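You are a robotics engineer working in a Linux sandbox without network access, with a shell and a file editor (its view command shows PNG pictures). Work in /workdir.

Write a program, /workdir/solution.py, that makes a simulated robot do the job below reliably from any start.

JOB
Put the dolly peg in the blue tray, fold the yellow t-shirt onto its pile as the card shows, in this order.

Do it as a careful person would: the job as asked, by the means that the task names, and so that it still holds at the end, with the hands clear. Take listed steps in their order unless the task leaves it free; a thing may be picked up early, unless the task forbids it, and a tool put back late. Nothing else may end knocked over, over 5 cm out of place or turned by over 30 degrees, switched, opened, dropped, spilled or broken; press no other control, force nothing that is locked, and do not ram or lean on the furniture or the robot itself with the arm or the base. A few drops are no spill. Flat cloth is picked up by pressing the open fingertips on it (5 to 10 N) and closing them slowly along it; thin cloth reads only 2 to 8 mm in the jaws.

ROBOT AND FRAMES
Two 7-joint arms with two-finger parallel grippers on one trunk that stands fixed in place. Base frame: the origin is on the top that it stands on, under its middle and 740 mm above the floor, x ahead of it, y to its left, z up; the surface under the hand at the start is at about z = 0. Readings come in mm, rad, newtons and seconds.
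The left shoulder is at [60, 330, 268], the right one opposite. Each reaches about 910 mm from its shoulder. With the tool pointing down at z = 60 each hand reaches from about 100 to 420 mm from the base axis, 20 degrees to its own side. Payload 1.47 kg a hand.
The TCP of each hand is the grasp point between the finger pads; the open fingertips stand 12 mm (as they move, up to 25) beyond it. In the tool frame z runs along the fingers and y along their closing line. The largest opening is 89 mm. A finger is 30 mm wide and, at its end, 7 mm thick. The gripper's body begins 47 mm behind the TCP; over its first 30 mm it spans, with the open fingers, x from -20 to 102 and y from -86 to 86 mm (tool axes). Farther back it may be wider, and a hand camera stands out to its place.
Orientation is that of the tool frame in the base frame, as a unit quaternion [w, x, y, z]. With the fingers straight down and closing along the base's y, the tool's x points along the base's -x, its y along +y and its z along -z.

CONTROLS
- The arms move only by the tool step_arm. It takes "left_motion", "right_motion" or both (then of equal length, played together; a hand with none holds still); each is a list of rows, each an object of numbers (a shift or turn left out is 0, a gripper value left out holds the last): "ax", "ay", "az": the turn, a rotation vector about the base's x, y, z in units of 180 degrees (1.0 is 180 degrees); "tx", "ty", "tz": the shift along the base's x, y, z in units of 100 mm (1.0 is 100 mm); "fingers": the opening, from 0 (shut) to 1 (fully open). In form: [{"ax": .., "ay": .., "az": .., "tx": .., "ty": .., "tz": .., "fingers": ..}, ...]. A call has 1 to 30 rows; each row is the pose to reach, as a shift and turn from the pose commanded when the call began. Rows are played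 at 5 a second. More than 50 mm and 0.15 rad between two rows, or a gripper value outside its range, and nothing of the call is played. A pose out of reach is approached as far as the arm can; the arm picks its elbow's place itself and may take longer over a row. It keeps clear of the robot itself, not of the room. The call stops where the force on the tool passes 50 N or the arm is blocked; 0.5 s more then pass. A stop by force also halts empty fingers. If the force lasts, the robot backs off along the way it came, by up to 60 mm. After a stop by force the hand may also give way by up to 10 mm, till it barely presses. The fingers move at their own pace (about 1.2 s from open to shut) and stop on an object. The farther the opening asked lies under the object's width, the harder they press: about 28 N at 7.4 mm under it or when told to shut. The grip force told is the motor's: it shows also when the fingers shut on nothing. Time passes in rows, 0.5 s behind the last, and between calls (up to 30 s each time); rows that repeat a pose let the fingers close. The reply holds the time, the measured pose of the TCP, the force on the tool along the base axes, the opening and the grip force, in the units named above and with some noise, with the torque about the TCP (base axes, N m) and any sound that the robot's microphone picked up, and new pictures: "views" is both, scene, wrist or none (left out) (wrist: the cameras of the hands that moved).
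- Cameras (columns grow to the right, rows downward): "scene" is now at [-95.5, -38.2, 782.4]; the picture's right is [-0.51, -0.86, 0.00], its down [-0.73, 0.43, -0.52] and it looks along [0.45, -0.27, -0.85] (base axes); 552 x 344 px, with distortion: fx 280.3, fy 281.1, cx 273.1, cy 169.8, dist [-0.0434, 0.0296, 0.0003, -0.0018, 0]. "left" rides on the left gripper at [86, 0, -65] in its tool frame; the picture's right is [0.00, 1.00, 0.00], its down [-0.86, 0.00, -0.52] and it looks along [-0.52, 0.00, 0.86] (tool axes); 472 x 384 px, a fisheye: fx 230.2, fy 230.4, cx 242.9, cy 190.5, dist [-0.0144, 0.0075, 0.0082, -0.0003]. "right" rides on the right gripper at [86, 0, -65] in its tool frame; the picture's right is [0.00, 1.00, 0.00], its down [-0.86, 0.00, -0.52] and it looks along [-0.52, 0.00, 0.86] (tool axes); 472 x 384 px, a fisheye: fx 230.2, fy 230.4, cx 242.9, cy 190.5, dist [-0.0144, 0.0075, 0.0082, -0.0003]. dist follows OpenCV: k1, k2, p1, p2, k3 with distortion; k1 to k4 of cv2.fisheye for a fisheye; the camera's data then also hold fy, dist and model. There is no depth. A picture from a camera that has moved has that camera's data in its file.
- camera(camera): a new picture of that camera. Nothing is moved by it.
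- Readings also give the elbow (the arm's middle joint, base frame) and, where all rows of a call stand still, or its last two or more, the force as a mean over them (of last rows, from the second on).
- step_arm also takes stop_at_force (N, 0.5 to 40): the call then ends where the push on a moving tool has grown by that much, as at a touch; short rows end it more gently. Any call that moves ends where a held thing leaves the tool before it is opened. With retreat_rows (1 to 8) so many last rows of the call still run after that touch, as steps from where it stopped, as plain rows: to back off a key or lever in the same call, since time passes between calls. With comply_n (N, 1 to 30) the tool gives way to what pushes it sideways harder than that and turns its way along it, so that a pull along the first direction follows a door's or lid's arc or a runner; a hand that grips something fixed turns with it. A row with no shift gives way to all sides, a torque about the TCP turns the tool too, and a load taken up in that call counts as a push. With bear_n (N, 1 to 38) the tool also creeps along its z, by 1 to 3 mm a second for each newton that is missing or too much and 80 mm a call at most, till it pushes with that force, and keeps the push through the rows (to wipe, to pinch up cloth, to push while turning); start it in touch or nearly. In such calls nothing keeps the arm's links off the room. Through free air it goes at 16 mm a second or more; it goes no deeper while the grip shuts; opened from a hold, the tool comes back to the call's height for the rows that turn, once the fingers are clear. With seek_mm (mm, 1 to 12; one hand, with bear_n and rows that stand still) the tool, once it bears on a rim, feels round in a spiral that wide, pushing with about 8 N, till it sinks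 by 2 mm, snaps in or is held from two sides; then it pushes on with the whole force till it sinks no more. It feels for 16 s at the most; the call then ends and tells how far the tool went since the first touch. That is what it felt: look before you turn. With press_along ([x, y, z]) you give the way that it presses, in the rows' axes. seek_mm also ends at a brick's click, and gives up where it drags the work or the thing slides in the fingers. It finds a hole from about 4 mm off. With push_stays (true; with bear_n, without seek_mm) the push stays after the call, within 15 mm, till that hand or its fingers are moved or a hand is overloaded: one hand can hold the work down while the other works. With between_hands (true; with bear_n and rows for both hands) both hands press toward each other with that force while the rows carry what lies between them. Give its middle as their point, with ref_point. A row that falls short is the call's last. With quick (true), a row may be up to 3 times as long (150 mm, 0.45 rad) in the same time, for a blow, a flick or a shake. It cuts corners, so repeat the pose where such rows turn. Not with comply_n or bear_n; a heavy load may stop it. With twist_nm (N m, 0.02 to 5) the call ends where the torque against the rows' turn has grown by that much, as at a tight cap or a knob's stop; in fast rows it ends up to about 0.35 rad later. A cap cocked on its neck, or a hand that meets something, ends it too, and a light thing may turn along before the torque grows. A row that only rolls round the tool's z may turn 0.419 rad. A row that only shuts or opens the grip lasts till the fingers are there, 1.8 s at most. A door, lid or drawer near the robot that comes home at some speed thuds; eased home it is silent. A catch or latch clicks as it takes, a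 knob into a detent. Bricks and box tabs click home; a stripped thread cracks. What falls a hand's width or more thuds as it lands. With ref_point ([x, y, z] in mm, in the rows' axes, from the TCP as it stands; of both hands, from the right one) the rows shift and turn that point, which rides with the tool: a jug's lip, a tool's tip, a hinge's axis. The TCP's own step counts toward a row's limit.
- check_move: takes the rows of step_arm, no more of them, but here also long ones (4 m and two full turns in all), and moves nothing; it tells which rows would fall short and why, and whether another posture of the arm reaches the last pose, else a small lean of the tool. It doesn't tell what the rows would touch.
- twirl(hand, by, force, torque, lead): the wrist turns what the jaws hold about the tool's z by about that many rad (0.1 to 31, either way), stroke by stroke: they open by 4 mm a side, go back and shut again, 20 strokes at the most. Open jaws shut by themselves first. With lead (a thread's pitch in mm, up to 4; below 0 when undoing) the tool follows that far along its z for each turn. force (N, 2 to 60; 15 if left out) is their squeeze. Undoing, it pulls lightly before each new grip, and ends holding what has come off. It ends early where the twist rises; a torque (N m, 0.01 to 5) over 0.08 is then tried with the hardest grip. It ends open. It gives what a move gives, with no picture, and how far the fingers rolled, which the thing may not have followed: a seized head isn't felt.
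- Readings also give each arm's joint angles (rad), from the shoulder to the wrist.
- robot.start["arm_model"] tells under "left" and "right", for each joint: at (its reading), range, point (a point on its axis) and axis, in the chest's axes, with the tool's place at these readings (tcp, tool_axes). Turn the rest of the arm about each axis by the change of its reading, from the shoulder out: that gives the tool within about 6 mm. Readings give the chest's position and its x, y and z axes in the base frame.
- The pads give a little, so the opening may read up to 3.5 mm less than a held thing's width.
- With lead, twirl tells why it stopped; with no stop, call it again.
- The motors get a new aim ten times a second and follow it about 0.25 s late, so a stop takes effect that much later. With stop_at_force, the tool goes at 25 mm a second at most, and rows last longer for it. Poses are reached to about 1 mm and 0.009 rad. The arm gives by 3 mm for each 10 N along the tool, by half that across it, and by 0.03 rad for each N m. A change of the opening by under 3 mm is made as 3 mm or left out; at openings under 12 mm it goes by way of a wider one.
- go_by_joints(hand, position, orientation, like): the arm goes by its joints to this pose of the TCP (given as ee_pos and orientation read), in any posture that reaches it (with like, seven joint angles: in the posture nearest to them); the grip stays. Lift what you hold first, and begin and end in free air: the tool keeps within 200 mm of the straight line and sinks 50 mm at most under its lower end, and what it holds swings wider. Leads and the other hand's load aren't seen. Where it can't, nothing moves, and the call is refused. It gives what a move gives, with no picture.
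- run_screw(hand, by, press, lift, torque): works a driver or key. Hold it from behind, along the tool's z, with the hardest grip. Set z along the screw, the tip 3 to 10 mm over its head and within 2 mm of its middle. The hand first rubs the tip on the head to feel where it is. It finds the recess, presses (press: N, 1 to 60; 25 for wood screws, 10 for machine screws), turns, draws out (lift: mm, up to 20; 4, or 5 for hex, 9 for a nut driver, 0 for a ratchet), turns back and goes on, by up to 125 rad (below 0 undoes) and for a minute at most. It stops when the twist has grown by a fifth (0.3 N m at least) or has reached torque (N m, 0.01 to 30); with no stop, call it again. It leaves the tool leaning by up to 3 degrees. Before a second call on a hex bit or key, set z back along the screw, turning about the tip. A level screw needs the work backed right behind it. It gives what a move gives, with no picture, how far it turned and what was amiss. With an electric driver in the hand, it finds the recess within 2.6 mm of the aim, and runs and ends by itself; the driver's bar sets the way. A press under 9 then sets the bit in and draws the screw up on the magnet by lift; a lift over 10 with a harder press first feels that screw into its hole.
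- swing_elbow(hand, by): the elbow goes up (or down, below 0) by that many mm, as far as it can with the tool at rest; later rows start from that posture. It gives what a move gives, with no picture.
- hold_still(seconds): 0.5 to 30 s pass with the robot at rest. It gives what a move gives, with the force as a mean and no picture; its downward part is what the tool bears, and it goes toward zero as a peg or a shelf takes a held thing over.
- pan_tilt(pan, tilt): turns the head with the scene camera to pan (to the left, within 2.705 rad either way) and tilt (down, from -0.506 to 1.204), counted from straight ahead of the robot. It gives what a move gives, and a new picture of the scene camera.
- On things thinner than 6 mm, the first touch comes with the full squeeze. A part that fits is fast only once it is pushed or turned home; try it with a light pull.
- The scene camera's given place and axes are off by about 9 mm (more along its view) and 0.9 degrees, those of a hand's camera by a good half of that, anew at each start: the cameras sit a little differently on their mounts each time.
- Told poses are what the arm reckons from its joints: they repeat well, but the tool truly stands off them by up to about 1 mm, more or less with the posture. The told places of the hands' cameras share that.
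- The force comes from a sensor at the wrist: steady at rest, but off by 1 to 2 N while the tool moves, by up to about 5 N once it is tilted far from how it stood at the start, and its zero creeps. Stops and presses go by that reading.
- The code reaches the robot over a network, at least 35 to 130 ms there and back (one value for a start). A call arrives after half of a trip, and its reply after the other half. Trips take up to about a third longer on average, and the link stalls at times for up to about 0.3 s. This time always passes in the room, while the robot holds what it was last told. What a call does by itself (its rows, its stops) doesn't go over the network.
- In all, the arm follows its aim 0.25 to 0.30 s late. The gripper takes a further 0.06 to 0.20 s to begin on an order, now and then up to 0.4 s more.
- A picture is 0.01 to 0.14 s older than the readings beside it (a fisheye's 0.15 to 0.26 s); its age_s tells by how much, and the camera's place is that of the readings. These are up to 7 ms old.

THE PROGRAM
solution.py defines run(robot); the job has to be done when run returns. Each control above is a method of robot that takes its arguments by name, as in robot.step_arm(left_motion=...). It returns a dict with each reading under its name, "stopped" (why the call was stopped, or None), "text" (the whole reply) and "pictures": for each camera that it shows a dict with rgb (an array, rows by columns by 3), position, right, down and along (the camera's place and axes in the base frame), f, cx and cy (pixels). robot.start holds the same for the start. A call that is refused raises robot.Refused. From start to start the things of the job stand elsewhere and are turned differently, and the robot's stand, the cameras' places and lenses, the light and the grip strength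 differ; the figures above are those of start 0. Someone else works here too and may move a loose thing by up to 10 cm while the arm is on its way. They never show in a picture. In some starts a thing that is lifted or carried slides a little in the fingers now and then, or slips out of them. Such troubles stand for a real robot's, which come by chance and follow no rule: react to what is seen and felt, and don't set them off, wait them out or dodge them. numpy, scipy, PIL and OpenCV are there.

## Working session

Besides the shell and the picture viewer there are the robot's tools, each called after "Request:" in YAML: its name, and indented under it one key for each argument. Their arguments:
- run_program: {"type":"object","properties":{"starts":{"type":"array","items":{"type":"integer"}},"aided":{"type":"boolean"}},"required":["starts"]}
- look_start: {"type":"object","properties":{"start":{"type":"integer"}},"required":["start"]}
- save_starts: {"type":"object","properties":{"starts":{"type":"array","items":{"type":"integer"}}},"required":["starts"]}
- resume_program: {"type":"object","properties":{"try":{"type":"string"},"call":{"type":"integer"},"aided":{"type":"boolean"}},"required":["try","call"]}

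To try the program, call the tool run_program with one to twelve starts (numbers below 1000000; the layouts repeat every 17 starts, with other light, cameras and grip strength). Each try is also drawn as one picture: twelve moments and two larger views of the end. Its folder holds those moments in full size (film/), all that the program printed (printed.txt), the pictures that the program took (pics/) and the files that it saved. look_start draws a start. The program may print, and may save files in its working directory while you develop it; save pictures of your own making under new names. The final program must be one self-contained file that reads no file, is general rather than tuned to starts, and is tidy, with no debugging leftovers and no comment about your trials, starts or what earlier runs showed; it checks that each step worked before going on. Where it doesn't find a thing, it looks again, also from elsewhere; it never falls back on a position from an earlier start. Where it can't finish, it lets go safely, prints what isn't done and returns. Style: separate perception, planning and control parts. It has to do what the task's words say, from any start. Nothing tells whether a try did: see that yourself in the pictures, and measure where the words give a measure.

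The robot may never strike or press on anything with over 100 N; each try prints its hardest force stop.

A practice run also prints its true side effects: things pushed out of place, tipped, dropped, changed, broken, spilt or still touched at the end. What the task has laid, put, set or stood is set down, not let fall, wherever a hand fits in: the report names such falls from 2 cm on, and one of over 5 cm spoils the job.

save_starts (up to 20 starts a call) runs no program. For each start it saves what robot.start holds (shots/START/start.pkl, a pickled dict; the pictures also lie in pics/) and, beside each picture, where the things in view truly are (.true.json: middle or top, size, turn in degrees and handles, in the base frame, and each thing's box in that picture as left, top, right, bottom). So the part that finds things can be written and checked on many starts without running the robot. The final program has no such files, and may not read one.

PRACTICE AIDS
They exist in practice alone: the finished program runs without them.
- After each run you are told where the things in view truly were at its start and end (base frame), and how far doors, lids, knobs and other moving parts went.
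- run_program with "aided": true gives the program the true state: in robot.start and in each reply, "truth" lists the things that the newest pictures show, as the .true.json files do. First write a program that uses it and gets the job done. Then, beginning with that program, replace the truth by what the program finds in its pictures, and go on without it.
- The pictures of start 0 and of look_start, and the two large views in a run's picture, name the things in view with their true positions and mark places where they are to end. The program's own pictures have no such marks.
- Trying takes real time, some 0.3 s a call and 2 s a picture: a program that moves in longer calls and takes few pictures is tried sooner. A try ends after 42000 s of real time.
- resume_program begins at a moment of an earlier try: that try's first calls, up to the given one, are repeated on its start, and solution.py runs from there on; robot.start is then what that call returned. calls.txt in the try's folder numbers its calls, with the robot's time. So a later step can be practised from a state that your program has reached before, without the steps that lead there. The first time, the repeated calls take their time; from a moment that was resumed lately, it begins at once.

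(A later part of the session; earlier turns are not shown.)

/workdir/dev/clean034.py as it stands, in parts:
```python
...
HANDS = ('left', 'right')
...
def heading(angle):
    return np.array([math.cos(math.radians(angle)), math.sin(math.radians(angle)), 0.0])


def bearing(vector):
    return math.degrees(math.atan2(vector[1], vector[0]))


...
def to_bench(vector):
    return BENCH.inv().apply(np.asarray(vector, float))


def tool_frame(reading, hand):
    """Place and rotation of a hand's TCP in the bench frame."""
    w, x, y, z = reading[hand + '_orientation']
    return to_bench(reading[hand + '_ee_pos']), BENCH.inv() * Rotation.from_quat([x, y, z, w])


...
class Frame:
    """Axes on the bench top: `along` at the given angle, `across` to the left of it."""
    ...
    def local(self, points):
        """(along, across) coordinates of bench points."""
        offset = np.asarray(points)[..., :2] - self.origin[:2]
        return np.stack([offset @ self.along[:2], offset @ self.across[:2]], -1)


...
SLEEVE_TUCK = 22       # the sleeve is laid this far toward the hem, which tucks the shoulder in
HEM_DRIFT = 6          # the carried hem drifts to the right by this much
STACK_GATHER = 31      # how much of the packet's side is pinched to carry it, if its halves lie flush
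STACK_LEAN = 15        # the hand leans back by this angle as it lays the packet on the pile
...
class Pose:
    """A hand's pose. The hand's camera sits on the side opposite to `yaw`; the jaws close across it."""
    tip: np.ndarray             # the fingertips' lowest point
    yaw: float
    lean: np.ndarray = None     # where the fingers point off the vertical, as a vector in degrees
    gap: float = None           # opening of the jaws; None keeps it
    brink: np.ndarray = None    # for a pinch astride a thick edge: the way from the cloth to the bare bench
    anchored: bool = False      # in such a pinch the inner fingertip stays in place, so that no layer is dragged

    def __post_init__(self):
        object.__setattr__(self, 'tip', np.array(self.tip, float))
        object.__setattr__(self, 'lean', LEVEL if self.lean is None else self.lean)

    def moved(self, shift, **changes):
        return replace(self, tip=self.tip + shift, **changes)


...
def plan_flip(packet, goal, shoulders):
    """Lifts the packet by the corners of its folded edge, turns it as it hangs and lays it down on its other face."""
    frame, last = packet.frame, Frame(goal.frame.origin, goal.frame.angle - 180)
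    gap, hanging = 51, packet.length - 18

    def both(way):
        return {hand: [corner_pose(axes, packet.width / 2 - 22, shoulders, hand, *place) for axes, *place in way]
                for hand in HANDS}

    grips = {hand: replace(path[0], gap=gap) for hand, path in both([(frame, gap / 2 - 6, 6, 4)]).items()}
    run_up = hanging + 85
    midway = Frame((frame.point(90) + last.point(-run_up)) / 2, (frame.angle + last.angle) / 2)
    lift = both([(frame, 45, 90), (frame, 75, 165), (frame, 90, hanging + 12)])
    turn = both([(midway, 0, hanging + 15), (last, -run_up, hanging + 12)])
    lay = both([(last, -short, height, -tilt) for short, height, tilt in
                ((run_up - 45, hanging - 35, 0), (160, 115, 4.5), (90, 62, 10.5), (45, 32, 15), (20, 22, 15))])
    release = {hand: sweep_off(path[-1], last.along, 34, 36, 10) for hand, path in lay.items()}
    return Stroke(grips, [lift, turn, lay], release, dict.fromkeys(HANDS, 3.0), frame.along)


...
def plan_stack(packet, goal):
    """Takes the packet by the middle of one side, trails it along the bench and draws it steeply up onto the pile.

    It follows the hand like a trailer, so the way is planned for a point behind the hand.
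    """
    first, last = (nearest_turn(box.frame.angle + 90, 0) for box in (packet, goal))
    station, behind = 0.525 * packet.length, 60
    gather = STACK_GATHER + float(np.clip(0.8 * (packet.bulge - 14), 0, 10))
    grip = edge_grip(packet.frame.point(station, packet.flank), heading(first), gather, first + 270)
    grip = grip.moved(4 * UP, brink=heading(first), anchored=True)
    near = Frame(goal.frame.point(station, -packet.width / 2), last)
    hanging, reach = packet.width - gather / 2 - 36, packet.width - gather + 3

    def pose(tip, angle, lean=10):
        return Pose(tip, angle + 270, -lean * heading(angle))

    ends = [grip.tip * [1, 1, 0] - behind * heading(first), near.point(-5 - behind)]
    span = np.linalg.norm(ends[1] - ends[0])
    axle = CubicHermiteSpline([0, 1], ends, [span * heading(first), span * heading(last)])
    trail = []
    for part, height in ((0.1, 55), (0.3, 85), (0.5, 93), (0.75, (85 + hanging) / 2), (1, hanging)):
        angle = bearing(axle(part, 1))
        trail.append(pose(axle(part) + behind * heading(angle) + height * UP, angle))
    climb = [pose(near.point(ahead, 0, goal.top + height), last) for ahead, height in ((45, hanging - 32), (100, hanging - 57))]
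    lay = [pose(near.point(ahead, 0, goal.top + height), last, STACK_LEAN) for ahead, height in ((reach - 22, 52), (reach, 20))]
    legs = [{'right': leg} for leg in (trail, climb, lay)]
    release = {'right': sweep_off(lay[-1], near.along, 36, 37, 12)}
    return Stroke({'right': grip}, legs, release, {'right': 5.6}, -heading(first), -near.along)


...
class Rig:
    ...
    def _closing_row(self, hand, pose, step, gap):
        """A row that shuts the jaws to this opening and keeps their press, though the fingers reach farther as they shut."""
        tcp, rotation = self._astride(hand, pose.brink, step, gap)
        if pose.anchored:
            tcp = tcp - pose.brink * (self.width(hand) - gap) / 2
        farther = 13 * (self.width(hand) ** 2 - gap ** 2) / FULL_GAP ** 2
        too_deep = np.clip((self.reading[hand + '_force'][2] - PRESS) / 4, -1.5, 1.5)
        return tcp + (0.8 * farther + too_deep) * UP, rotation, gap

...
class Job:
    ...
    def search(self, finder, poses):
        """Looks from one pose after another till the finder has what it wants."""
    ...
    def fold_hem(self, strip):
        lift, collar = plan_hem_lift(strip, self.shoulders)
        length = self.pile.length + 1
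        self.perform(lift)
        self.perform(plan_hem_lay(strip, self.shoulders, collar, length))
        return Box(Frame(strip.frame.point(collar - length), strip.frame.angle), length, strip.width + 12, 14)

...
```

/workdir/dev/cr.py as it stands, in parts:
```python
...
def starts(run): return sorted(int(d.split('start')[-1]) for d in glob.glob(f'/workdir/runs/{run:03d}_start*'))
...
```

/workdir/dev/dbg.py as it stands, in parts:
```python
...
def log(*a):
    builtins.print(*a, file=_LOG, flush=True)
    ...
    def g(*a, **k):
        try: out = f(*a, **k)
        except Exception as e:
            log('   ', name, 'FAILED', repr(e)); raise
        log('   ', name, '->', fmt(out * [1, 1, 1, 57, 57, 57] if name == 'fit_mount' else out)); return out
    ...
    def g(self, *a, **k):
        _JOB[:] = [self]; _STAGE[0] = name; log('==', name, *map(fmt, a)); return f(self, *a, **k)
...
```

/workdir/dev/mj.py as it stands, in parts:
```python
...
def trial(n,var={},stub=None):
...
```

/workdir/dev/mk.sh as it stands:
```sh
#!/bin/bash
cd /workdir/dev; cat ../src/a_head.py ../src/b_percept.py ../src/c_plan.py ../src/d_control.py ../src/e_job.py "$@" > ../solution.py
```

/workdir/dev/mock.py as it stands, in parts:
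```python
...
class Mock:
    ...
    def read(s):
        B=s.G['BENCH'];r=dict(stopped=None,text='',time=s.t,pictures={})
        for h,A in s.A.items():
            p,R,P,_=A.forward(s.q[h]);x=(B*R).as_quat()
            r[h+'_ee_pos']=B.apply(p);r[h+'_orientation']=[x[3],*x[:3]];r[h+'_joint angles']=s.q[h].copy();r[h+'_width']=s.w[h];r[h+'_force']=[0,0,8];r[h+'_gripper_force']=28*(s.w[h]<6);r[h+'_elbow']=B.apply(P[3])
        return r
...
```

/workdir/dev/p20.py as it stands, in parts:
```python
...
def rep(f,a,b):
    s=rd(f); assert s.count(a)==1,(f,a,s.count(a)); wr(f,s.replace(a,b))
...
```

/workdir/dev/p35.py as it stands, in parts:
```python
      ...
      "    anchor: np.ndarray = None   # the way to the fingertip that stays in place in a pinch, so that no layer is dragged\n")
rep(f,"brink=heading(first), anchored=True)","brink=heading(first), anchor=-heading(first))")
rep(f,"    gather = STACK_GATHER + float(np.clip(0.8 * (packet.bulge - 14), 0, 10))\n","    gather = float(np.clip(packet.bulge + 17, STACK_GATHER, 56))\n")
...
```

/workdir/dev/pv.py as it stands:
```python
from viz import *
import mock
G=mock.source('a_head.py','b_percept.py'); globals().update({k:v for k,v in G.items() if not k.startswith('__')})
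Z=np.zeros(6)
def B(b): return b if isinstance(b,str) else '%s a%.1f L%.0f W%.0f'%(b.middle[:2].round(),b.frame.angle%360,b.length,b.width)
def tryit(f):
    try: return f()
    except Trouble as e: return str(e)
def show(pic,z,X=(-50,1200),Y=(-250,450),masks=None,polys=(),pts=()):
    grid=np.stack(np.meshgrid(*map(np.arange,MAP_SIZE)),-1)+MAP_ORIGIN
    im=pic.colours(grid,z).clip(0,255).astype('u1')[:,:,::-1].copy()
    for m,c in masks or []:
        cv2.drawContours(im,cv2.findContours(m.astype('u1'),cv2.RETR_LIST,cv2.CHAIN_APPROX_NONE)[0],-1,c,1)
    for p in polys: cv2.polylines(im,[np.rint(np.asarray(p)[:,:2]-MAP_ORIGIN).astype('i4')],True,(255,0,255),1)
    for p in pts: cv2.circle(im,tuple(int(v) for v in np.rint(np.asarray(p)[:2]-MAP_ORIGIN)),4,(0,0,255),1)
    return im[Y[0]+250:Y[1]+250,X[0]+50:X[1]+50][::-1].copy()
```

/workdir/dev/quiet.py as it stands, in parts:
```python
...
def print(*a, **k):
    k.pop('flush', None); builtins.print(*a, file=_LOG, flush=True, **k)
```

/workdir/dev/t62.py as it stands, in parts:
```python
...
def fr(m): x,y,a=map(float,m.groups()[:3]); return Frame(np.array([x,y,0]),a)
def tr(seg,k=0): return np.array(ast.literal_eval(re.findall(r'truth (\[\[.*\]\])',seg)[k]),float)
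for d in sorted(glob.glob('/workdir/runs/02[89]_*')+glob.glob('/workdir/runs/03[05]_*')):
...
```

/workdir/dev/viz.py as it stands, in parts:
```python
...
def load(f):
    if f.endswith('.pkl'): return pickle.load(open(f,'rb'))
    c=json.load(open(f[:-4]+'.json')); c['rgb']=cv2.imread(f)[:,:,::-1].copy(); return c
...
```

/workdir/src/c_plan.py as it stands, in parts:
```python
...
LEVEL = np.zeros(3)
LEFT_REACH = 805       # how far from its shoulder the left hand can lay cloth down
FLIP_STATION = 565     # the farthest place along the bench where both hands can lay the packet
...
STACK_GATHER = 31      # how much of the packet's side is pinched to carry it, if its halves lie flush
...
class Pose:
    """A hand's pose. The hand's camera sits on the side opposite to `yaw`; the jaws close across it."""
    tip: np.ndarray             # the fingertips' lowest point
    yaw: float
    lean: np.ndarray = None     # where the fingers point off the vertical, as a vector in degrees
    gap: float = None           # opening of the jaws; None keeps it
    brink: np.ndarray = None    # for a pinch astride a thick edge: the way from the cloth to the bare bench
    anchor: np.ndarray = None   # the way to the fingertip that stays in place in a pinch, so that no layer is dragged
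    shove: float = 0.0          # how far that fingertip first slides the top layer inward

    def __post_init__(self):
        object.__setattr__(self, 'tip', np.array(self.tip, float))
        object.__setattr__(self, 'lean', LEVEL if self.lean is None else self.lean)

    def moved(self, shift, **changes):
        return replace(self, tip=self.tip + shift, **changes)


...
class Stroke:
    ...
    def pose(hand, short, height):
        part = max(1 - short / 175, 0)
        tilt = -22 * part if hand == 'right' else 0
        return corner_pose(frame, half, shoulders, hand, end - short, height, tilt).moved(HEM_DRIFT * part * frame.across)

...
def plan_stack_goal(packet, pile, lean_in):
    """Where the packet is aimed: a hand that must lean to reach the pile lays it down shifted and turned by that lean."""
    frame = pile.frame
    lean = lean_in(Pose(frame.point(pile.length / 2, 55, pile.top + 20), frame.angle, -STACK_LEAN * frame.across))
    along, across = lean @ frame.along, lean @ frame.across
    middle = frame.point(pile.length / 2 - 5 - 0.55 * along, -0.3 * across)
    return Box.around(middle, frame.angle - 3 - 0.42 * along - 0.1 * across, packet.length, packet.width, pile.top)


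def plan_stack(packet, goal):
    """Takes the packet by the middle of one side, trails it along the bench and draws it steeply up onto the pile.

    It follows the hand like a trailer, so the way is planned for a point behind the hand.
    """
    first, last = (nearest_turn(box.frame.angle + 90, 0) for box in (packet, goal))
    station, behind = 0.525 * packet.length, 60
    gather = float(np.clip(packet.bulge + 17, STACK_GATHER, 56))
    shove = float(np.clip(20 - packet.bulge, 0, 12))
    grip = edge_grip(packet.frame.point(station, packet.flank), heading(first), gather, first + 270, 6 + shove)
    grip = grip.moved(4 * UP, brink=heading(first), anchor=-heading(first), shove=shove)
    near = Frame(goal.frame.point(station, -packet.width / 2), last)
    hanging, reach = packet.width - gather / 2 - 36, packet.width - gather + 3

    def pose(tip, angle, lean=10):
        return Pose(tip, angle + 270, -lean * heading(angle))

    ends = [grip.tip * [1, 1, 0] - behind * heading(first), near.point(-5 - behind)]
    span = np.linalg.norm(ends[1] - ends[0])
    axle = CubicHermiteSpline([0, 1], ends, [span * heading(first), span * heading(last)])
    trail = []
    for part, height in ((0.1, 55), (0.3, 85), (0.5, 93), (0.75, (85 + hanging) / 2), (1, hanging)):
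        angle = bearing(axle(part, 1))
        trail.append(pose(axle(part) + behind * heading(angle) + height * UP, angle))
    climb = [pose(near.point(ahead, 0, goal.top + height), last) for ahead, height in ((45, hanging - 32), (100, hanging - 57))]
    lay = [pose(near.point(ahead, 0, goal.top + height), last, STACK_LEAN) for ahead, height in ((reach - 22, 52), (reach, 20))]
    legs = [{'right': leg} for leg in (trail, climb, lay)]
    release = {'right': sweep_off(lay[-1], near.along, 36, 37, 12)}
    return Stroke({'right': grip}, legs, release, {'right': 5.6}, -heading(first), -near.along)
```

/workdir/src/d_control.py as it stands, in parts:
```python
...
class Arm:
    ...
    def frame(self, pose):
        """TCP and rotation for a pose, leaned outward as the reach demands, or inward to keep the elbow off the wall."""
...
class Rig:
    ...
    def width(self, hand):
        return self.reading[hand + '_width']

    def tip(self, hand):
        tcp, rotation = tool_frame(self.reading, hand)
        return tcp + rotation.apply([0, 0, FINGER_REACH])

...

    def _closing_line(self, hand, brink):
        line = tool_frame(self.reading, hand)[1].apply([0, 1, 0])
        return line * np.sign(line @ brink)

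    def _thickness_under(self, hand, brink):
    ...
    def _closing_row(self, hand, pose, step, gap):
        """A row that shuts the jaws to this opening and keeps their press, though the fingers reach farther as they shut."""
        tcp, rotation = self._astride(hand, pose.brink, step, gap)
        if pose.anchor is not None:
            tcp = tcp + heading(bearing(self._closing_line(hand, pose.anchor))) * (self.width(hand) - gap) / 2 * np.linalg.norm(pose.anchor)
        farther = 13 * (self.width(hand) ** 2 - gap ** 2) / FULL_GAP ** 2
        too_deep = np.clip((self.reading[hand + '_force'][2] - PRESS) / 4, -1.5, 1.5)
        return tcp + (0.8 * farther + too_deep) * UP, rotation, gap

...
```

```bash
cd /workdir/dev; export PYTHONPATH=.:$PYTHONPATH; cp old034/*.py ../src/; ls ../src
cat > p37.py <<'E'
from p20 import *
f='c_plan.py'
rep(f,"LEFT_REACH = 805 ","LEFT_REACH = 800 ")
rep(f,"HEM_DRIFT = 6          # the carried hem drifts to the right by this much\n",
      "HEM_DRIFT = 10         # the hem drifts to the right by this much as it is carried and the packet is turned over\n")
rep(f,"    anchored: bool = False      # in such a pinch the inner fingertip stays in place, so that no layer is dragged\n",
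      "    anchor: np.ndarray = None   # the way to the fingertip that stays in place in a pinch, so that no layer is dragged\n")
rep(f,"brink=heading(first), anchored=True)","brink=heading(first), anchor=-heading(first))")
rep(f,"    gather = STACK_GATHER + float(np.clip(0.8 * (packet.bulge - 14), 0, 10))\n","    gather = float(np.clip(packet.bulge + 17, STACK_GATHER, 56))\n")
rep(f,"packet.width - gather + 3\n","packet.width - 0.7 * gather - 6\n")
rep(f,"pile.length / 2 - 5 - ","pile.length / 2 - 7 - ")
rep(f,"    gap, hanging = 51, packet.length - 18\n","    gap, hanging = 45, packet.length - 28\n")
rep(f,"replace(path[0], gap=gap) for hand","replace(path[0], gap=gap, anchor=frame.along) for hand")
rep(f,"last.along, 34, 36, 10)","last.along, 34, 41, 10)")
f='d_control.py'
rep(f,"""        if pose.anchored:
            tcp = tcp - pose.brink * (self.width(hand) - gap) / 2
""","""        if pose.anchor is not None:
            tcp = tcp + heading(bearing(self._closing_line(hand, pose.anchor))) * (self.width(hand) - gap) / 2
""")
rep(f,"""    def _closing_line(self, hand, brink):
        line = tool_frame(self.reading, hand)[1].apply([0, 1, 0])
        return line * np.sign(line @ brink)
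""","""    def _closing_line(self, hand, toward):
        line = tool_frame(self.reading, hand)[1].apply([0, 1, 0])
        return line * np.sign(line @ toward)
""")
rep('e_job.py',"length = self.pile.length + 1","length = self.pile.length - 2")
E
python p37.py; python mj.py 0 4 6 10 16; ./mk.sh; diff clean034.py ../solution.py; awk '{ if (length>132) print FILENAME, NR, length }' ../solution.py
```

```text
a_head.py
b_percept.py
c_plan.py
d_control.py
e_job.py
calibrate  gap=253(0) elbY=-254(0) col=198(10) card=10(16) llim=98(0) llean=-0(16) rlim=46(6) rlean=-2(0) err=-0(0) t=14(0)
stow_peg   gap=160(0) elbY=-247(16) col=190(16) card=117(6) llim=112(0) llean=-0(4) rlim=35(16) rlean=-13(16) err=-0(4) t=45(16)
see_pile   gap=87(0) elbY=-227(16) col=247(16) card=80(10) llim=112(0) llean=-0(4) rlim=79(4) rlean=-28(16) err=-0(16) t=234(16)
           gap=253(0) elbY=-208(0) col=268(0) card=113(10) llim=112(0) llean=-0(4) rlim=63(0) rlean=-24(16) err=-0(16) t=185(16)
turn_over  gap=179(10) elbY=-223(0) col=160(0) card=25(6) llim=86(10) llean=-23(4) rlim=30(0) rlean=-28(10) err=-0(0) t=87(16)
fold_side  gap=113(10) elbY=-197(0) col=117(0) card=74(10) llim=112(0) llean=-20(10) rlim=44(0) rlean=-12(0) err=-0(0) t=113(16)
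fold_hem   gap=45(0) elbY=-222(4) col=148(0) card=119(0) llim=89(6) llean=-27(10) rlim=20(0) rlean=-22(0) err=-0(0) t=142(16)
flip       gap=48(16) elbY=-298(6) col=126(6) card=95(6) llim=28(6) llean=-27(10) rlim=3(0) rlean=-15(10) err=-0(6) t=175(16)
stack      gap=330(10) elbY=-158(6) col=337(6) card=53(10) llim=112(0) llean=-0(4) rlim=88(6) rlean=-34(16) err=-0(10) t=230(16)
458c458
< LEFT_REACH = 805       # how far from its shoulder the left hand can lay cloth down
---
> LEFT_REACH = 800       # how far from its shoulder the left hand can lay cloth down
466c466
< HEM_DRIFT = 6          # the carried hem drifts to the right by this much
---
> HEM_DRIFT = 10         # the hem drifts to the right by this much as it is carried and the packet is turned over
479c479
<     anchored: bool = False      # in such a pinch the inner fingertip stays in place, so that no layer is dragged
---
>     anchor: np.ndarray = None   # the way to the fingertip that stays in place in a pinch, so that no layer is dragged
630c630
<     gap, hanging = 51, packet.length - 18
---
>     gap, hanging = 45, packet.length - 28
636c636
<     grips = {hand: replace(path[0], gap=gap) for hand, path in both([(frame, gap / 2 - 6, 6, 4)]).items()}
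---
>     grips = {hand: replace(path[0], gap=gap, anchor=frame.along) for hand, path in both([(frame, gap / 2 - 6, 6, 4)]).items()}
643c643
<     release = {hand: sweep_off(path[-1], last.along, 34, 36, 10) for hand, path in lay.items()}
---
>     release = {hand: sweep_off(path[-1], last.along, 34, 41, 10) for hand, path in lay.items()}
652c652
<     middle = frame.point(pile.length / 2 - 5 - 0.55 * along, -0.3 * across)
---
>     middle = frame.point(pile.length / 2 - 7 - 0.55 * along, -0.3 * across)
663c663
<     gather = STACK_GATHER + float(np.clip(0.8 * (packet.bulge - 14), 0, 10))
---
>     gather = float(np.clip(packet.bulge + 17, STACK_GATHER, 56))
665c665
<     grip = grip.moved(4 * UP, brink=heading(first), anchored=True)
---
>     grip = grip.moved(4 * UP, brink=heading(first), anchor=-heading(first))
667c667
<     hanging, reach = packet.width - gather / 2 - 36, packet.width - gather + 3
---
>     hanging, reach = packet.width - gather / 2 - 36, packet.width - 0.7 * gather - 6
882c882
<     def _closing_line(self, hand, brink):
---
>     def _closing_line(self, hand, toward):
884c884
<         return line * np.sign(line @ brink)
---
>         return line * np.sign(line @ toward)
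905,906c905,906
<         if pose.anchored:
<             tcp = tcp - pose.brink * (self.width(hand) - gap) / 2
---
>         if pose.anchor is not None:
>             tcp = tcp + heading(bearing(self._closing_line(hand, pose.anchor))) * (self.width(hand) - gap) / 2
1128c1128
<         length = self.pile.length + 1
---
>         length = self.pile.length - 2
```

```bash
cd /workdir/runs; for d in 035_*; do echo -n "$d: "; grep HELD $d/log.txt | sed -e "s/ *HELD //; s/'//g; s/left: //; s/right: //" | tr '\n' ' '; echo; done; grep -h "truth\|==\|pic" 035_start108/log.txt | sed -n '/see_strip/,$p' | cut -c1-150
```

```text
035_start101: turn_over {3.6, 3.6} fold_side {2.7, 3.2} fold_hem {6.5, 4.4} flip {7.1, 7.1} stack {7.1} 
035_start102: turn_over {4.3, 4.3} fold_side {2.7, 2.0} fold_hem {6.2, 4.3} flip {7.0, 6.6} stack {6.6} 
035_start106: turn_over {4.0, 3.1} fold_side {2.5, 1.9} fold_hem {6.5, 4.3} flip {8.1, 7.1} stack {7.1} 
035_start107: turn_over {3.5, 3.8} fold_side {2.6, 2.6} fold_hem {3.8, 3.2} flip {7.0, 6.7} stack {7.7} 
035_start108: turn_over {3.9, 3.1} fold_side {2.3, 3.1} fold_hem {3.1, 3.1} flip {7.0, 6.6} stack {8.6} 
035_start112: turn_over {4.8, 4.4} fold_side {2.7, 2.0} fold_hem {4.8, 4.1} flip {7.7, 7.7} stack {7.1} 
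035_start120: turn_over {5.2, 3.6} fold_side {2.3, 1.7} fold_hem {6.1, 3.1} flip {7.6, 6.3} stack {6.3} 
035_start93: turn_over {4.8, 4.4} fold_side {2.2, 1.9} fold_hem {4.1, 4.8} flip {6.7, 6.7} stack {7.0} 
035_start94: turn_over {4.1, 3.7} fold_side {2.2, 2.2} fold_hem {4.4, 3.7} flip {6.7, 7.0} stack {8.1} 
035_start96: turn_over {3.5, 4.8} fold_side {2.5, 1.5} fold_hem {5.2, 6.0} flip {6.5, 6.8} stack {7.2} 
035_start97: turn_over {4.5, 3.9} fold_side {2.8, 2.0} fold_hem {3.1, 3.6} flip {6.7, 6.4} stack {7.3} 
035_start99: turn_over {4.0, 3.7} fold_side {2.5, 1.9} fold_hem {4.7, 3.1} flip {6.8, 5.9} stack {6.8} 
== see_strip Box(F(314,169 a-15.0) mid [530. 111.] L448 W184 top6)
    pic 18_see_strip #108
      truth [[315, 152, 8], [313, 177, 12], [598, 36, 26], [656, 153, 16], [728, 68, 2]] top 41.0
== fold_hem Box(F(307,165 a-13.9) mid [522. 111.] L442 W164 top6) flank 84
    pic 19_fold_hem #112
      truth [[315, 152, 8], [313, 177, 12], [598, 36, 26], [656, 153, 16], [728, 68, 2]] top 41.0
== see_packet Box(F(387,145 a-13.9) mid [494. 118.] L220 W176 top14)
    pic 20_see_packet #133
      truth [[560, 83, 7], [583, 129, 5], [470, 55, 18], [518, 185, 9], [590, 98, 2]] top 42.0
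== flip Box(F(375,137 a-14.2) mid [485. 109.] L228 W180 top14) flank 89
    pic 21_flip #137
      truth [[560, 83, 7], [583, 129, 5], [470, 55, 18], [518, 185, 9], [590, 98, 2]] top 42.0
    pic 22_flip_right #139
      truth [[552, 81, 9], [581, 127, 5], [467, 56, 17], [518, 184, 9], [589, 97, 2]] top 45.0
    pic 23_flip_right #146
      truth [[533, 79, 10], [565, 129, 6], [454, 57, 18], [506, 185, 9], [578, 98, 2]] top 46.0
    pic 24_flip_right #149
      truth [[477, 52, 46], [498, 158, 26], [462, 59, 94], [472, 182, 73], [472, 127, 2]] top 231.0
    pic 25_flip_right #153
      truth [[560, -8, 42], [467, 31, 27], [545, -23, 75], [442, -13, 69], [486, -19, 2]] top 234.0
    pic 26_flip_right #157
      truth [[602, 64, 3], [476, 110, 1], [586, 94, 8], [492, 117, 25], [511, 45, 2]] top 44.0
    pic 27_flip_right #161
      truth [[601, 64, 2], [476, 110, 1], [586, 94, 7], [491, 117, 25], [511, 45, 2]] top 35.0
== see_flipped Box(F(604,247 a250.0) mid [565. 140.] L228 W180 top14)
    pic 28_see_flipped #166
      truth [[601, 64, 2], [476, 110, 1], [586, 94, 7], [491, 117, 25], [511, 45, 2]] top 35.0
    pic 29_see_flipped #169
      truth [[601, 64, 2], [476, 110, 1], [586, 94, 7], [491, 117, 25], [511, 45, 2]] top 35.0
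    pic 30_see_flipped #172
      truth [[601, 64, 2], [476, 110, 1], [586, 94, 7], [491, 117, 25], [511, 45, 2]] top 35.0
== stack Box(F(602,255 a251.9) mid [566. 144.] L233 W199 top14) flank 102
    pic 31_stack #175
      truth [[601, 64, 2], [476, 110, 1], [586, 94, 7], [491, 117, 25], [511, 45, 2]] top 35.0
    pic 32_stack_right #177
      truth [[602, 62, 2], [476, 110, 1], [585, 93, 7], [491, 117, 25], [511, 44, 2]] top 35.0
    pic 33_stack_right #186
      truth [[626, 52, 12], [488, 100, 1], [605, 83, 6], [515, 106, 23], [536, 33, 2]] top 53.0
    pic 34_stack_right #191
      truth [[894, 5, 127], [808, -35, 2], [884, 18, 91], [837, -4, 28], [894, -36, 60]] top 169.0
    pic 35_stack_right #193
      truth [[987, 37, 113], [857, -20, 8], [962, 44, 80], [885, 20, 43], [965, -16, 54]] top 154.0
    pic 36_stack_right #195
      truth [[1047, 59, 53], [892, -5, 11], [1005, 60, 47], [919, 37, 58], [990, -18, 43]] top 91.0
    pic 37_stack_right #199
      truth [[1049, 61, 43], [892, -5, 12], [1005, 60, 47], [919, 37, 58], [993, -17, 43]] top 79.0
== see_stacked Box(F(917,191 a-61.6) mid [969.  95.] L219 W181 top40)
    pic 38_see_stacked #203
      truth [[1049, 61, 43], [892, -5, 12], [1005, 60, 47], [919, 37, 58], [993, -17, 43]] top 79.0
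    pic 39_see_stacked #206
      truth [[1049, 61, 43], [892, -5, 12], [1005, 60, 47], [919, 37, 58], [993, -17, 43]] top 79.0
```

View /workdir/runs/035_start108/film.png

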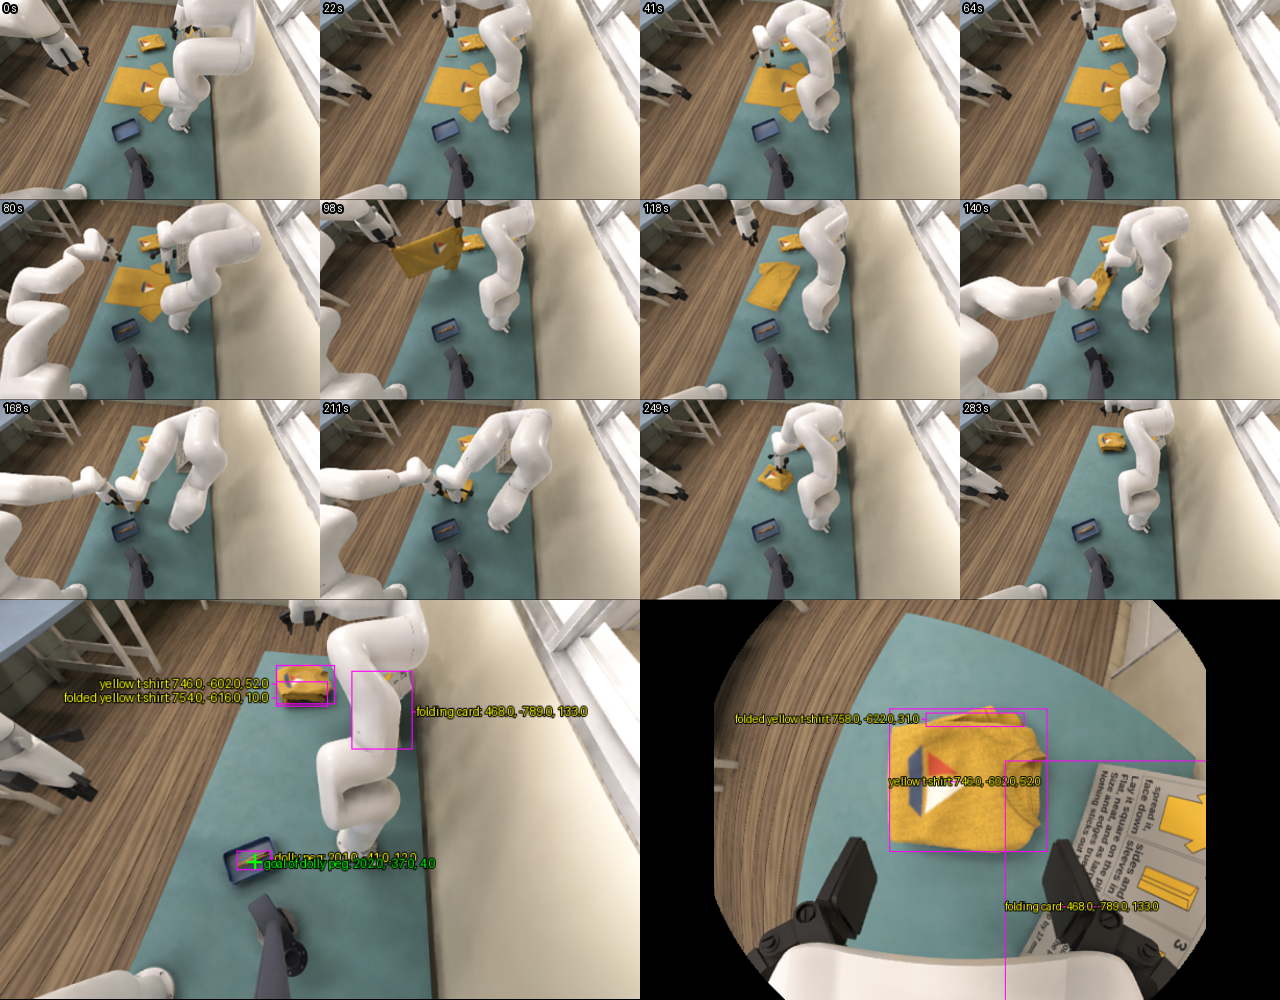

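```bash
cd /workdir/dev; export PYTHONPATH=.:$PYTHONPATH
cat > t63.py <<'E'
from cr import *
R=[]
for s in starts(35):
    d=f'/workdir/runs/035_start{s}'; fs=[f for f in sorted(glob.glob(d+'/*flip_right.pkl'))]
    row=[]
    for k,f in enumerate(fs):
        x=pickle.load(open(f,'rb')); r=x['reading']
        tips=[]
        for h in HANDS:
            t,q=tool_frame(r,h); tips.append(t+q.apply([0,0,24]))
        l,rt=tips; fr=Frame((l+rt)/2,bearing(l-rt)-90)
        t=[t for t in x['truth'] if t['name']=='yellow t-shirt']
        if not t: row.append([np.nan]*9); continue
        P=to_bench(t[0]['own_corners']+[t[0]['neck']]); L=fr.local(P)
        row.append([-L[4,1],-L[0,1],-L[1,1],-L[2,1],-L[3,1],L[4,0],P[4,2],(l[2]+rt[2])/2,l[2]-rt[2]])
    R.append(row); row=np.array(row)
    print('%4d'%s,'neck',row[:,0].round().astype(int),'hemR',row[:,1].round().astype(int),'hemL',row[:,2].round().astype(int),'neck along',row[2:4,5].round(),'z',row[2:4,6].round(),'hand z',row[2:4,7].round())
R=np.array(R); np.set_printoptions(precision=1,suppress=True,linewidth=160)
print('cols: neck hemR hemL slvR slvL along z handz dz; + = toward right hand'); print(np.nanmean(R,0)); print(np.nanstd(R-R[:,:1],0))
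E
python t63.py
```

```text
Traceback (most recent call last):
  File "/workdir/dev/t63.py", line 10, in <module>
    t,q=tool_frame(r,h); tips.append(t+q.apply([0,0,24]))
        ~~~~~~~~~~^^^^^
  File "a_head.py", line 62, in tool_frame
KeyError: 'left_orientation'
```

```bash
cd /workdir/dev; export PYTHONPATH=.:$PYTHONPATH
cat > t63.py <<'E'
from cr import *
import ast
R=[]
for s in starts(35):
    L=open(f'/workdir/runs/035_start{s}/log.txt').read(); seg=L[L.index('== flip'):L.index('== see_flipped')].split('\n')
    row=[]
    for i,line in enumerate(seg):
        m=re.search(r' l \[([^\]]*)\].*\| r \[([^\]]*)\]',line)
        if m: l,rt=(np.array(g.split(),float) for g in m.groups())
        if 'flip_right' in line:
            fr=Frame((l+rt)/2,bearing(l-rt)-90)
            P=np.array(ast.literal_eval(re.search(r'truth (\[\[.*\]\])',seg[i+1]).group(1)),float); Q=fr.local(P)
            row.append([-Q[4,1],-Q[0,1],-Q[1,1],-Q[2,1],-Q[3,1],Q[4,0],P[4,2],(l[2]+rt[2])/2,l[2]-rt[2],P[0,2],P[1,2]])
    R.append(row); row=np.array(row)
    print('%4d'%s,'neck',row[:,0].round().astype(int),'hemR',row[:,1].round().astype(int),'hemL',row[:,2].round().astype(int),'neck along',row[2:4,5].round(),'z',row[2:4,6].round(),'hand z',row[2:4,7].round(),'hem z',row[3,9:])
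R=np.array(R); np.set_printoptions(precision=1,suppress=True,linewidth=160)
print('cols: neck hemR hemL slvR slvL along z handz dz; + = toward right hand'); print(np.nanmean(R,0)); print(np.nanstd(R-R[:,:1],0))
E
python t63.py
```

```text
  93 neck [ -1   0  -6 -13  -6  -5] hemR [12 14 54 41 55 57] hemL [-38 -39 -47 -48 -61 -60] neck along [  6. -10.] z [24. 20.] hand z [213. 213.] hem z [20. 19.]
  94 neck [-13 -15 -20 -26 -17 -19] hemR [33 30 56 49 80 77] hemL [-32 -36 -36 -38 -47 -49] neck along [-22. -20.] z [4. 2.] hand z [206. 204.] hem z [ 8. 14.]
  96 neck [-20 -17 -19 -23 -21 -23] hemR [27 32 61 52 72 70] hemL [ -7  -5 -20 -21 -29 -31] neck along [ 8. -8.] z [16. 14.] hand z [211. 210.] hem z [14. 20.]
  97 neck [-21 -16 -31 -31 -28 -27] hemR [ 7 14 36 36 55 56] hemL [-33 -30 -39 -39 -43 -41] neck along [ 1. -2.] z [5. 5.] hand z [211. 210.] hem z [31. 32.]
  99 neck [-14 -10  -8  -9  -3   0] hemR [26 34 63 52 58 59] hemL [-19 -19 -20 -22 -31 -30] neck along [-19. -13.] z [13.  9.] hand z [212. 210.] hem z [18. 33.]
 101 neck [ -3  -1  -3  -7 -10  -8] hemR [10 15 57 45 57 58] hemL [-21 -18 -23 -27 -41 -40] neck along [ -4. -10.] z [9. 5.] hand z [206. 203.] hem z [14. 21.]
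 102 neck [-12 -11 -16 -22 -18 -20] hemR [42 44 68 71 95 93] hemL [ -4  -5  -9 -11 -16 -17] neck along [ -7. -13.] z [9. 7.] hand z [206. 203.] hem z [10. 19.]
 106 neck [-24 -21 -23 -29 -23 -23] hemR [14 15 48 45 59 59] hemL [-34 -37 -42 -41 -46 -45] neck along [-14. -13.] z [22. 18.] hand z [212. 209.] hem z [14. 20.]
 107 neck [ -9  -6  -8 -16   0  -3] hemR [ 7 12 40 32 48 46] hemL [-33 -28 -34 -35 -36 -38] neck along [ -4. -11.] z [6. 3.] hand z [214. 213.] hem z [36. 36.]
 108 neck [-14 -13 -14 -20 -18 -22] hemR [10 16 57 46 61 57] hemL [-41 -40 -51 -54 -73 -76] neck along [ 7. -5.] z [2. 2.] hand z [215. 215.] hem z [42. 27.]
 112 neck [ 1 -1 -1  1  4  4] hemR [ 3  2 27 26 33 33] hemL [-30 -33 -40 -39 -50 -49] neck along [-12. -14.] z [24. 21.] hand z [216. 214.] hem z [19. 17.]
 120 neck [-11 -10 -10 -17 -10 -10] hemR [14 16 61 63 75 75] hemL [-24 -26 -30 -29 -35 -35] neck along [ -3. -16.] z [10.  7.] hand z [207. 205.] hem z [14. 25.]
cols: neck hemR hemL slvR slvL along z handz dz; + = toward right hand
[[ -11.7   17.   -26.3   50.1  -77.6  190.     2.    13.8    3.2    8.2    4.4]
 [ -10.1   20.4  -26.4   52.1  -76.5  178.1    2.    27.9   -0.9    8.9    5.2]
 [ -13.4   52.4  -32.6   51.3  -69.9   -5.3   12.   210.6    1.5   24.2   25.6]
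 [ -17.6   46.3  -33.7   45.   -67.4  -11.2    9.4  209.1    3.8   20.    23.6]
 [ -12.5   62.3  -42.3   49.1  -61.7 -185.5    3.2   26.     3.6    7.1    5.4]
 [ -12.9   61.7  -42.6   48.6  -62.  -205.9    2.8  110.2    3.9    6.2    5.1]]
[[ 0.   0.   0.   0.   0.   0.   0.   0.   0.   0.   0. ]
 [ 2.2  3.1  2.8  1.5  1.2  2.1  0.   0.8  0.9  0.6  1.2]
 [ 4.2  8.4  3.6  5.   7.3 10.4  7.5  3.7  1.2 11.6  4.5]
 [ 5.   7.9  3.6  9.   9.2  7.2  6.7  4.2  0.7 11.7  4.7]
 [ 5.7  8.1  7.4  8.4 11.5 16.8  1.8  0.6  1.   5.5  4.4]
 [ 6.2  7.7  7.9  9.1 11.2 16.   1.6  0.6  1.2  5.5  4.4]]
```

```bash
cd /workdir/dev; export PYTHONPATH=.:$PYTHONPATH
cat > t64.py <<'E'
import mj,numpy as np,sys
np.set_printoptions(precision=0,suppress=True)
def stub(G,m):
    R=G['Rig']; p0=R._play
    def p(s,tracks,**o):
        p0(s,tracks,**o)
        if m.tag in('flip',):
            l,r=s.tip('left'),s.tip('right'); fr=G['Frame'](l,G['bearing'](l-r)-90); out=[]
            for h in tracks:
                q=G['tool_frame'](s.reading,h)[1]; z=q.apply([0,0,1]); y=q.apply([0,1,0])
                out.append('%s %s lean along %3.0f left %3.0f yaw %3.0f'%(h[0],s.tip(h),np.degrees(np.arcsin(z@fr.along)),np.degrees(np.arcsin(z@fr.across)),(G['bearing'](y)-fr.angle+90)%180-90))
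            print(*out,'elb',G['to_bench'](s.reading['right_elbow']),'gap %.0f'%m.trace[-1][3]['gap'], 'sh',s.arms['right'].shoulder)
    R._play=p
mj.trial(int(sys.argv[1]),stub=stub)
E
python t64.py 4; grep -h "step #1[3-5]" /workdir/runs/035_start94/log.txt | cut -c1-170 | head -30
```

```text
l [420. 228.  15.] lean along   4 left -16 yaw   1 r [392. 105.  11.] lean along   4 left   0 yaw   9 elb [ 286. -161.  564.] gap 62 sh [ 276. -191.  268.]
l [420. 228.  20.] lean along   4 left -16 yaw   1 r [392. 105.  16.] lean along   4 left   0 yaw   9 elb [ 284. -166.  564.] gap 62 sh [ 276. -191.  268.]
l [424. 227.  21.] lean along   4 left -16 yaw   1 r [396. 105.  17.] lean along   4 left   0 yaw   9 elb [ 285. -167.  564.] gap 61 sh [ 276. -191.  268.]
l [428. 226.  22.] lean along   4 left -16 yaw   1 r [400. 105.  18.] lean along   4 left   0 yaw   9 elb [ 285. -167.  564.] gap 61 sh [ 276. -191.  268.]
l [431. 226.  22.] lean along   4 left -16 yaw   1 r [403. 104.  18.] lean along   4 left   0 yaw   9 elb [ 286. -167.  564.] gap 60 sh [ 276. -191.  268.]
l [435. 225.  23.] lean along   4 left -16 yaw   1 r [407. 104.  19.] lean along   4 left   0 yaw   9 elb [ 286. -166.  564.] gap 60 sh [ 276. -191.  268.]
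l [435. 225.  21.] lean along   4 left -16 yaw   1 r [407. 104.  17.] lean along   4 left   0 yaw   9 elb [ 287. -165.  564.] gap 60 sh [ 276. -191.  268.]
l [420. 228.  35.] lean along   4 left -16 yaw   1 r [392. 105.  31.] lean along   4 left   0 yaw   9 elb [ 278. -182.  565.] gap 62 sh [ 276. -191.  268.]
l [463. 218. 132.] lean along  -0 left -16 yaw  -0 r [434.  95. 129.] lean along  -1 left  -4 yaw   1 elb [ 264. -231.  563.] gap 55 sh [ 276. -191.  268.]
l [492. 212. 205.] lean along   5 left -15 yaw  -0 r [463.  89. 201.] lean along  -1 left  -3 yaw  -4 elb [ 252. -254.  558.] gap 57 sh [ 276. -191.  268.]
l [473. 172. 206.] lean along   2 left -16 yaw  -0 r [503.  58. 203.] lean along  -2 left  -2 yaw  -5 elb [ 258. -264.  556.] gap 52 sh [ 276. -191.  268.]
l [459. 124. 206.] lean along   0 left -16 yaw  -5 r [538.  36. 202.] lean along  -2 left  -0 yaw  -5 elb [ 267. -270.  555.] gap 54 sh [ 276. -191.  268.]
l [449.  66. 204.] lean along   0 left -16 yaw -15 r [568.  23. 200.] lean along   0 left  -0 yaw  -5 elb [ 277. -275.  553.] gap 62 sh [ 276. -191.  268.]
l [488. 173. 120.] lean along  -4 left -16 yaw  -6 r [606. 130. 116.] lean along  -5 left  -0 yaw  -5 elb [ 322. -108.  550.] gap 62 sh [ 276. -191.  268.]
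l [512. 238.  67.] lean along -10 left -16 yaw  -2 r [630. 195.  64.] lean along -11 left  -0 yaw  -5 elb [350. -12. 494.] gap 62 sh [ 276. -191.  268.]
l [536. 304.  28.] lean along -15 left -16 yaw  -2 r [654. 261.  24.] lean along -15 left  -0 yaw  -5 elb [387.  43. 415.] gap 62 sh [ 276. -191.  268.]
l [539. 314.  32.] lean along -15 left -16 yaw  -2 r [658. 270.  28.] lean along -15 left  -0 yaw  -5 elb [392.  45. 407.] gap 62 sh [ 276. -191.  268.]
l [550. 343.  34.] lean along -14 left -18 yaw  -3 r [668. 300.  31.] lean along -15 left  -0 yaw  -5 elb [411.  54. 370.] gap 64 sh [ 276. -191.  268.]
l [543. 324. 112.] lean along -15 left -16 yaw  -2 r [661. 280. 109.] lean along -15 left  -0 yaw  -5 elb [396.  37. 417.] gap 62 sh [ 276. -191.  268.]
  step #136 t=199.3 real=3394 l [408 202  15] F[0 0 1] w37.4 q7=1.10 eY274 | r [378  66  12] F[0 0 1] w36.6 q7=3.01 eY-182
  step #140 t=203.1 real=3562 l [414 202   8] F[-1  0  6] w29.2 q7=1.09 eY276 | r [382  67   8] F[-1 -1  8] w29.6 q7=3.03 eY-177
  step #141 t=204.4 real=3623 l [417 201   9] F[-1  1  6] w19.2 q7=1.10 eY274 | r [386  67   8] F[-1 -1  8] w20.0 q7=3.01 eY-177
  step #142 t=206.0 real=3723 l [421 200   8] F[0 0 6] w14.8 q7=1.10 eY274 | r [389  67   8] F[0 0 7] w14.1 q7=3.00 eY-177
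  step #143 t=207.2 real=3815 l [421 200   9] F[0 0 8] w7.8 q7=1.10 eY275 | r [391  68   8] F[ 1 -2  9] w7.8 q7=3.00 eY-175
  step #144 t=208.2 real=3886 l [405 201  28] F[-1  0  0] w6.7 q7=1.13 eY274 | r [376  64  29] F[1 0 0] w7.0 q7=2.96 eY-192
  step #146 t=210.2 real=4048 l [455 192 132] F[-1 -1  0] w6.7 q7=1.28 eY271 | r [425  56 131] F[1 0 0] w6.7 q7=2.85 eY-227
  step #147 t=212.0 real=4163 l [484 186 207] F[0 0 0] w6.7 q7=1.33 eY271 | r [454  50 205] F[0 0 0] w6.7 q7=2.84 eY-249
  step #149 t=213.4 real=4251 l [463 158 209] F[0 0 0] w6.7 q7=1.78 eY253 | r [494  30 206] F[0 0 0] w6.7 q7=2.30 eY-261
  step #150 t=215.0 real=4322 l [446 122 208] F[0 0 0] w6.3 q7=2.25 eY234 | r [530  21 205] F[0 0 0] w6.7 q7=1.81 eY-266
  step #151 t=216.5 real=4400 l [434  77 207] F[0 0 0] w6.3 q7=2.75 eY211 | r [560  20 202] F[0 0 0] w6.7 q7=1.33 eY-277
  step #153 t=218.0 real=4478 l [472 160 133] F[0 0 0] w6.3 q7=2.61 eY230 | r [599 104 129] F[0 0 0] w6.7 q7=1.26 eY-146
  step #154 t=219.4 real=4552 l [510 245  67] F[0 0 0] w6.3 q7=2.41 eY273 | r [636 190  63] F[0 0 0] w6.7 q7=1.23 eY-24
  step #155 t=220.7 real=4629 l [537 311  27] F[0 0 0] w6.3 q7=2.33 eY316 | r [664 253  24] F[0 0 0] w6.7 q7=1.27 eY31
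  step #157 t=221.9 real=4696 l [542 319  33] F[0 0 0] w33.7 q7=2.35 eY321 | r [669 261  29] F[ 0 -1  0] w33.7 q7=1.28 eY34
  step #158 t=223.3 real=4748 l [553 343  35] F[-1  1  0] w33.7 q7=2.28 eY329 | r [679 286  31] F[0 0 0] w33.7 q7=1.31 eY44
  step #159 t=225.3 real=4767 l [545 326 112] F[0 0 0] w33.7 q7=2.36 eY322 | r [672 269 108] F[0 0 0] w34.0 q7=1.28 eY25
```

```bash
cd /workdir/dev; export PYTHONPATH=.:$PYTHONPATH; sed -i 's/^HEM_DRIFT = 10         #/HEM_DRIFT = 8          #/' ../src/c_plan.py; ./mk.sh; grep -n "^HEM_" ../solution.py; python mj.py 0 4 10 | tail -3; cp ../solution.py clean036.py; mkdir -p old036; cp ../src/*.py old036/; ls /workdir/runs | sed 's/.*start//' | sort -n | uniq | tr '\n' ' '
```

```text
463:HEM_SLACK = -15        # how far outside the fold line the side's fold is aimed, at the hem
466:HEM_DRIFT = 8          # the hem drifts to the right by this much as it is carried and the packet is turned over
fold_hem   gap=45(0) elbY=-222(4) col=148(0) card=117(0) llim=89(10) llean=-26(0) rlim=20(0) rlean=-22(0) err=-0(0) t=143(4)
flip       gap=48(4) elbY=-284(0) col=147(0) card=141(10) llim=31(4) llean=-27(10) rlim=3(0) rlean=-15(10) err=-0(0) t=176(4)
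stack      gap=330(10) elbY=-123(10) col=338(0) card=53(10) llim=112(0) llean=-0(4) rlim=89(10) rlean=-27(4) err=-0(10) t=230(4)
0 1 2 3 4 5 6 7 8 9 10 11 12 13 14 15 16 17 18 19 20 21 22 23 24 25 26 27 28 29 30 31 32 33 34 35 36 37 38 39 40 41 42 43 44 45 46 47 48 49 50 51 52 53 54 55 56 57 58 59 60 61 62 63 64 65 66 67 68 69 70 71 72 73 74 75 76 77 78 79 81 82 85 86 87 89 91 93 94 95 96 97 99 101 102 103 106 107 108 112 120 
```

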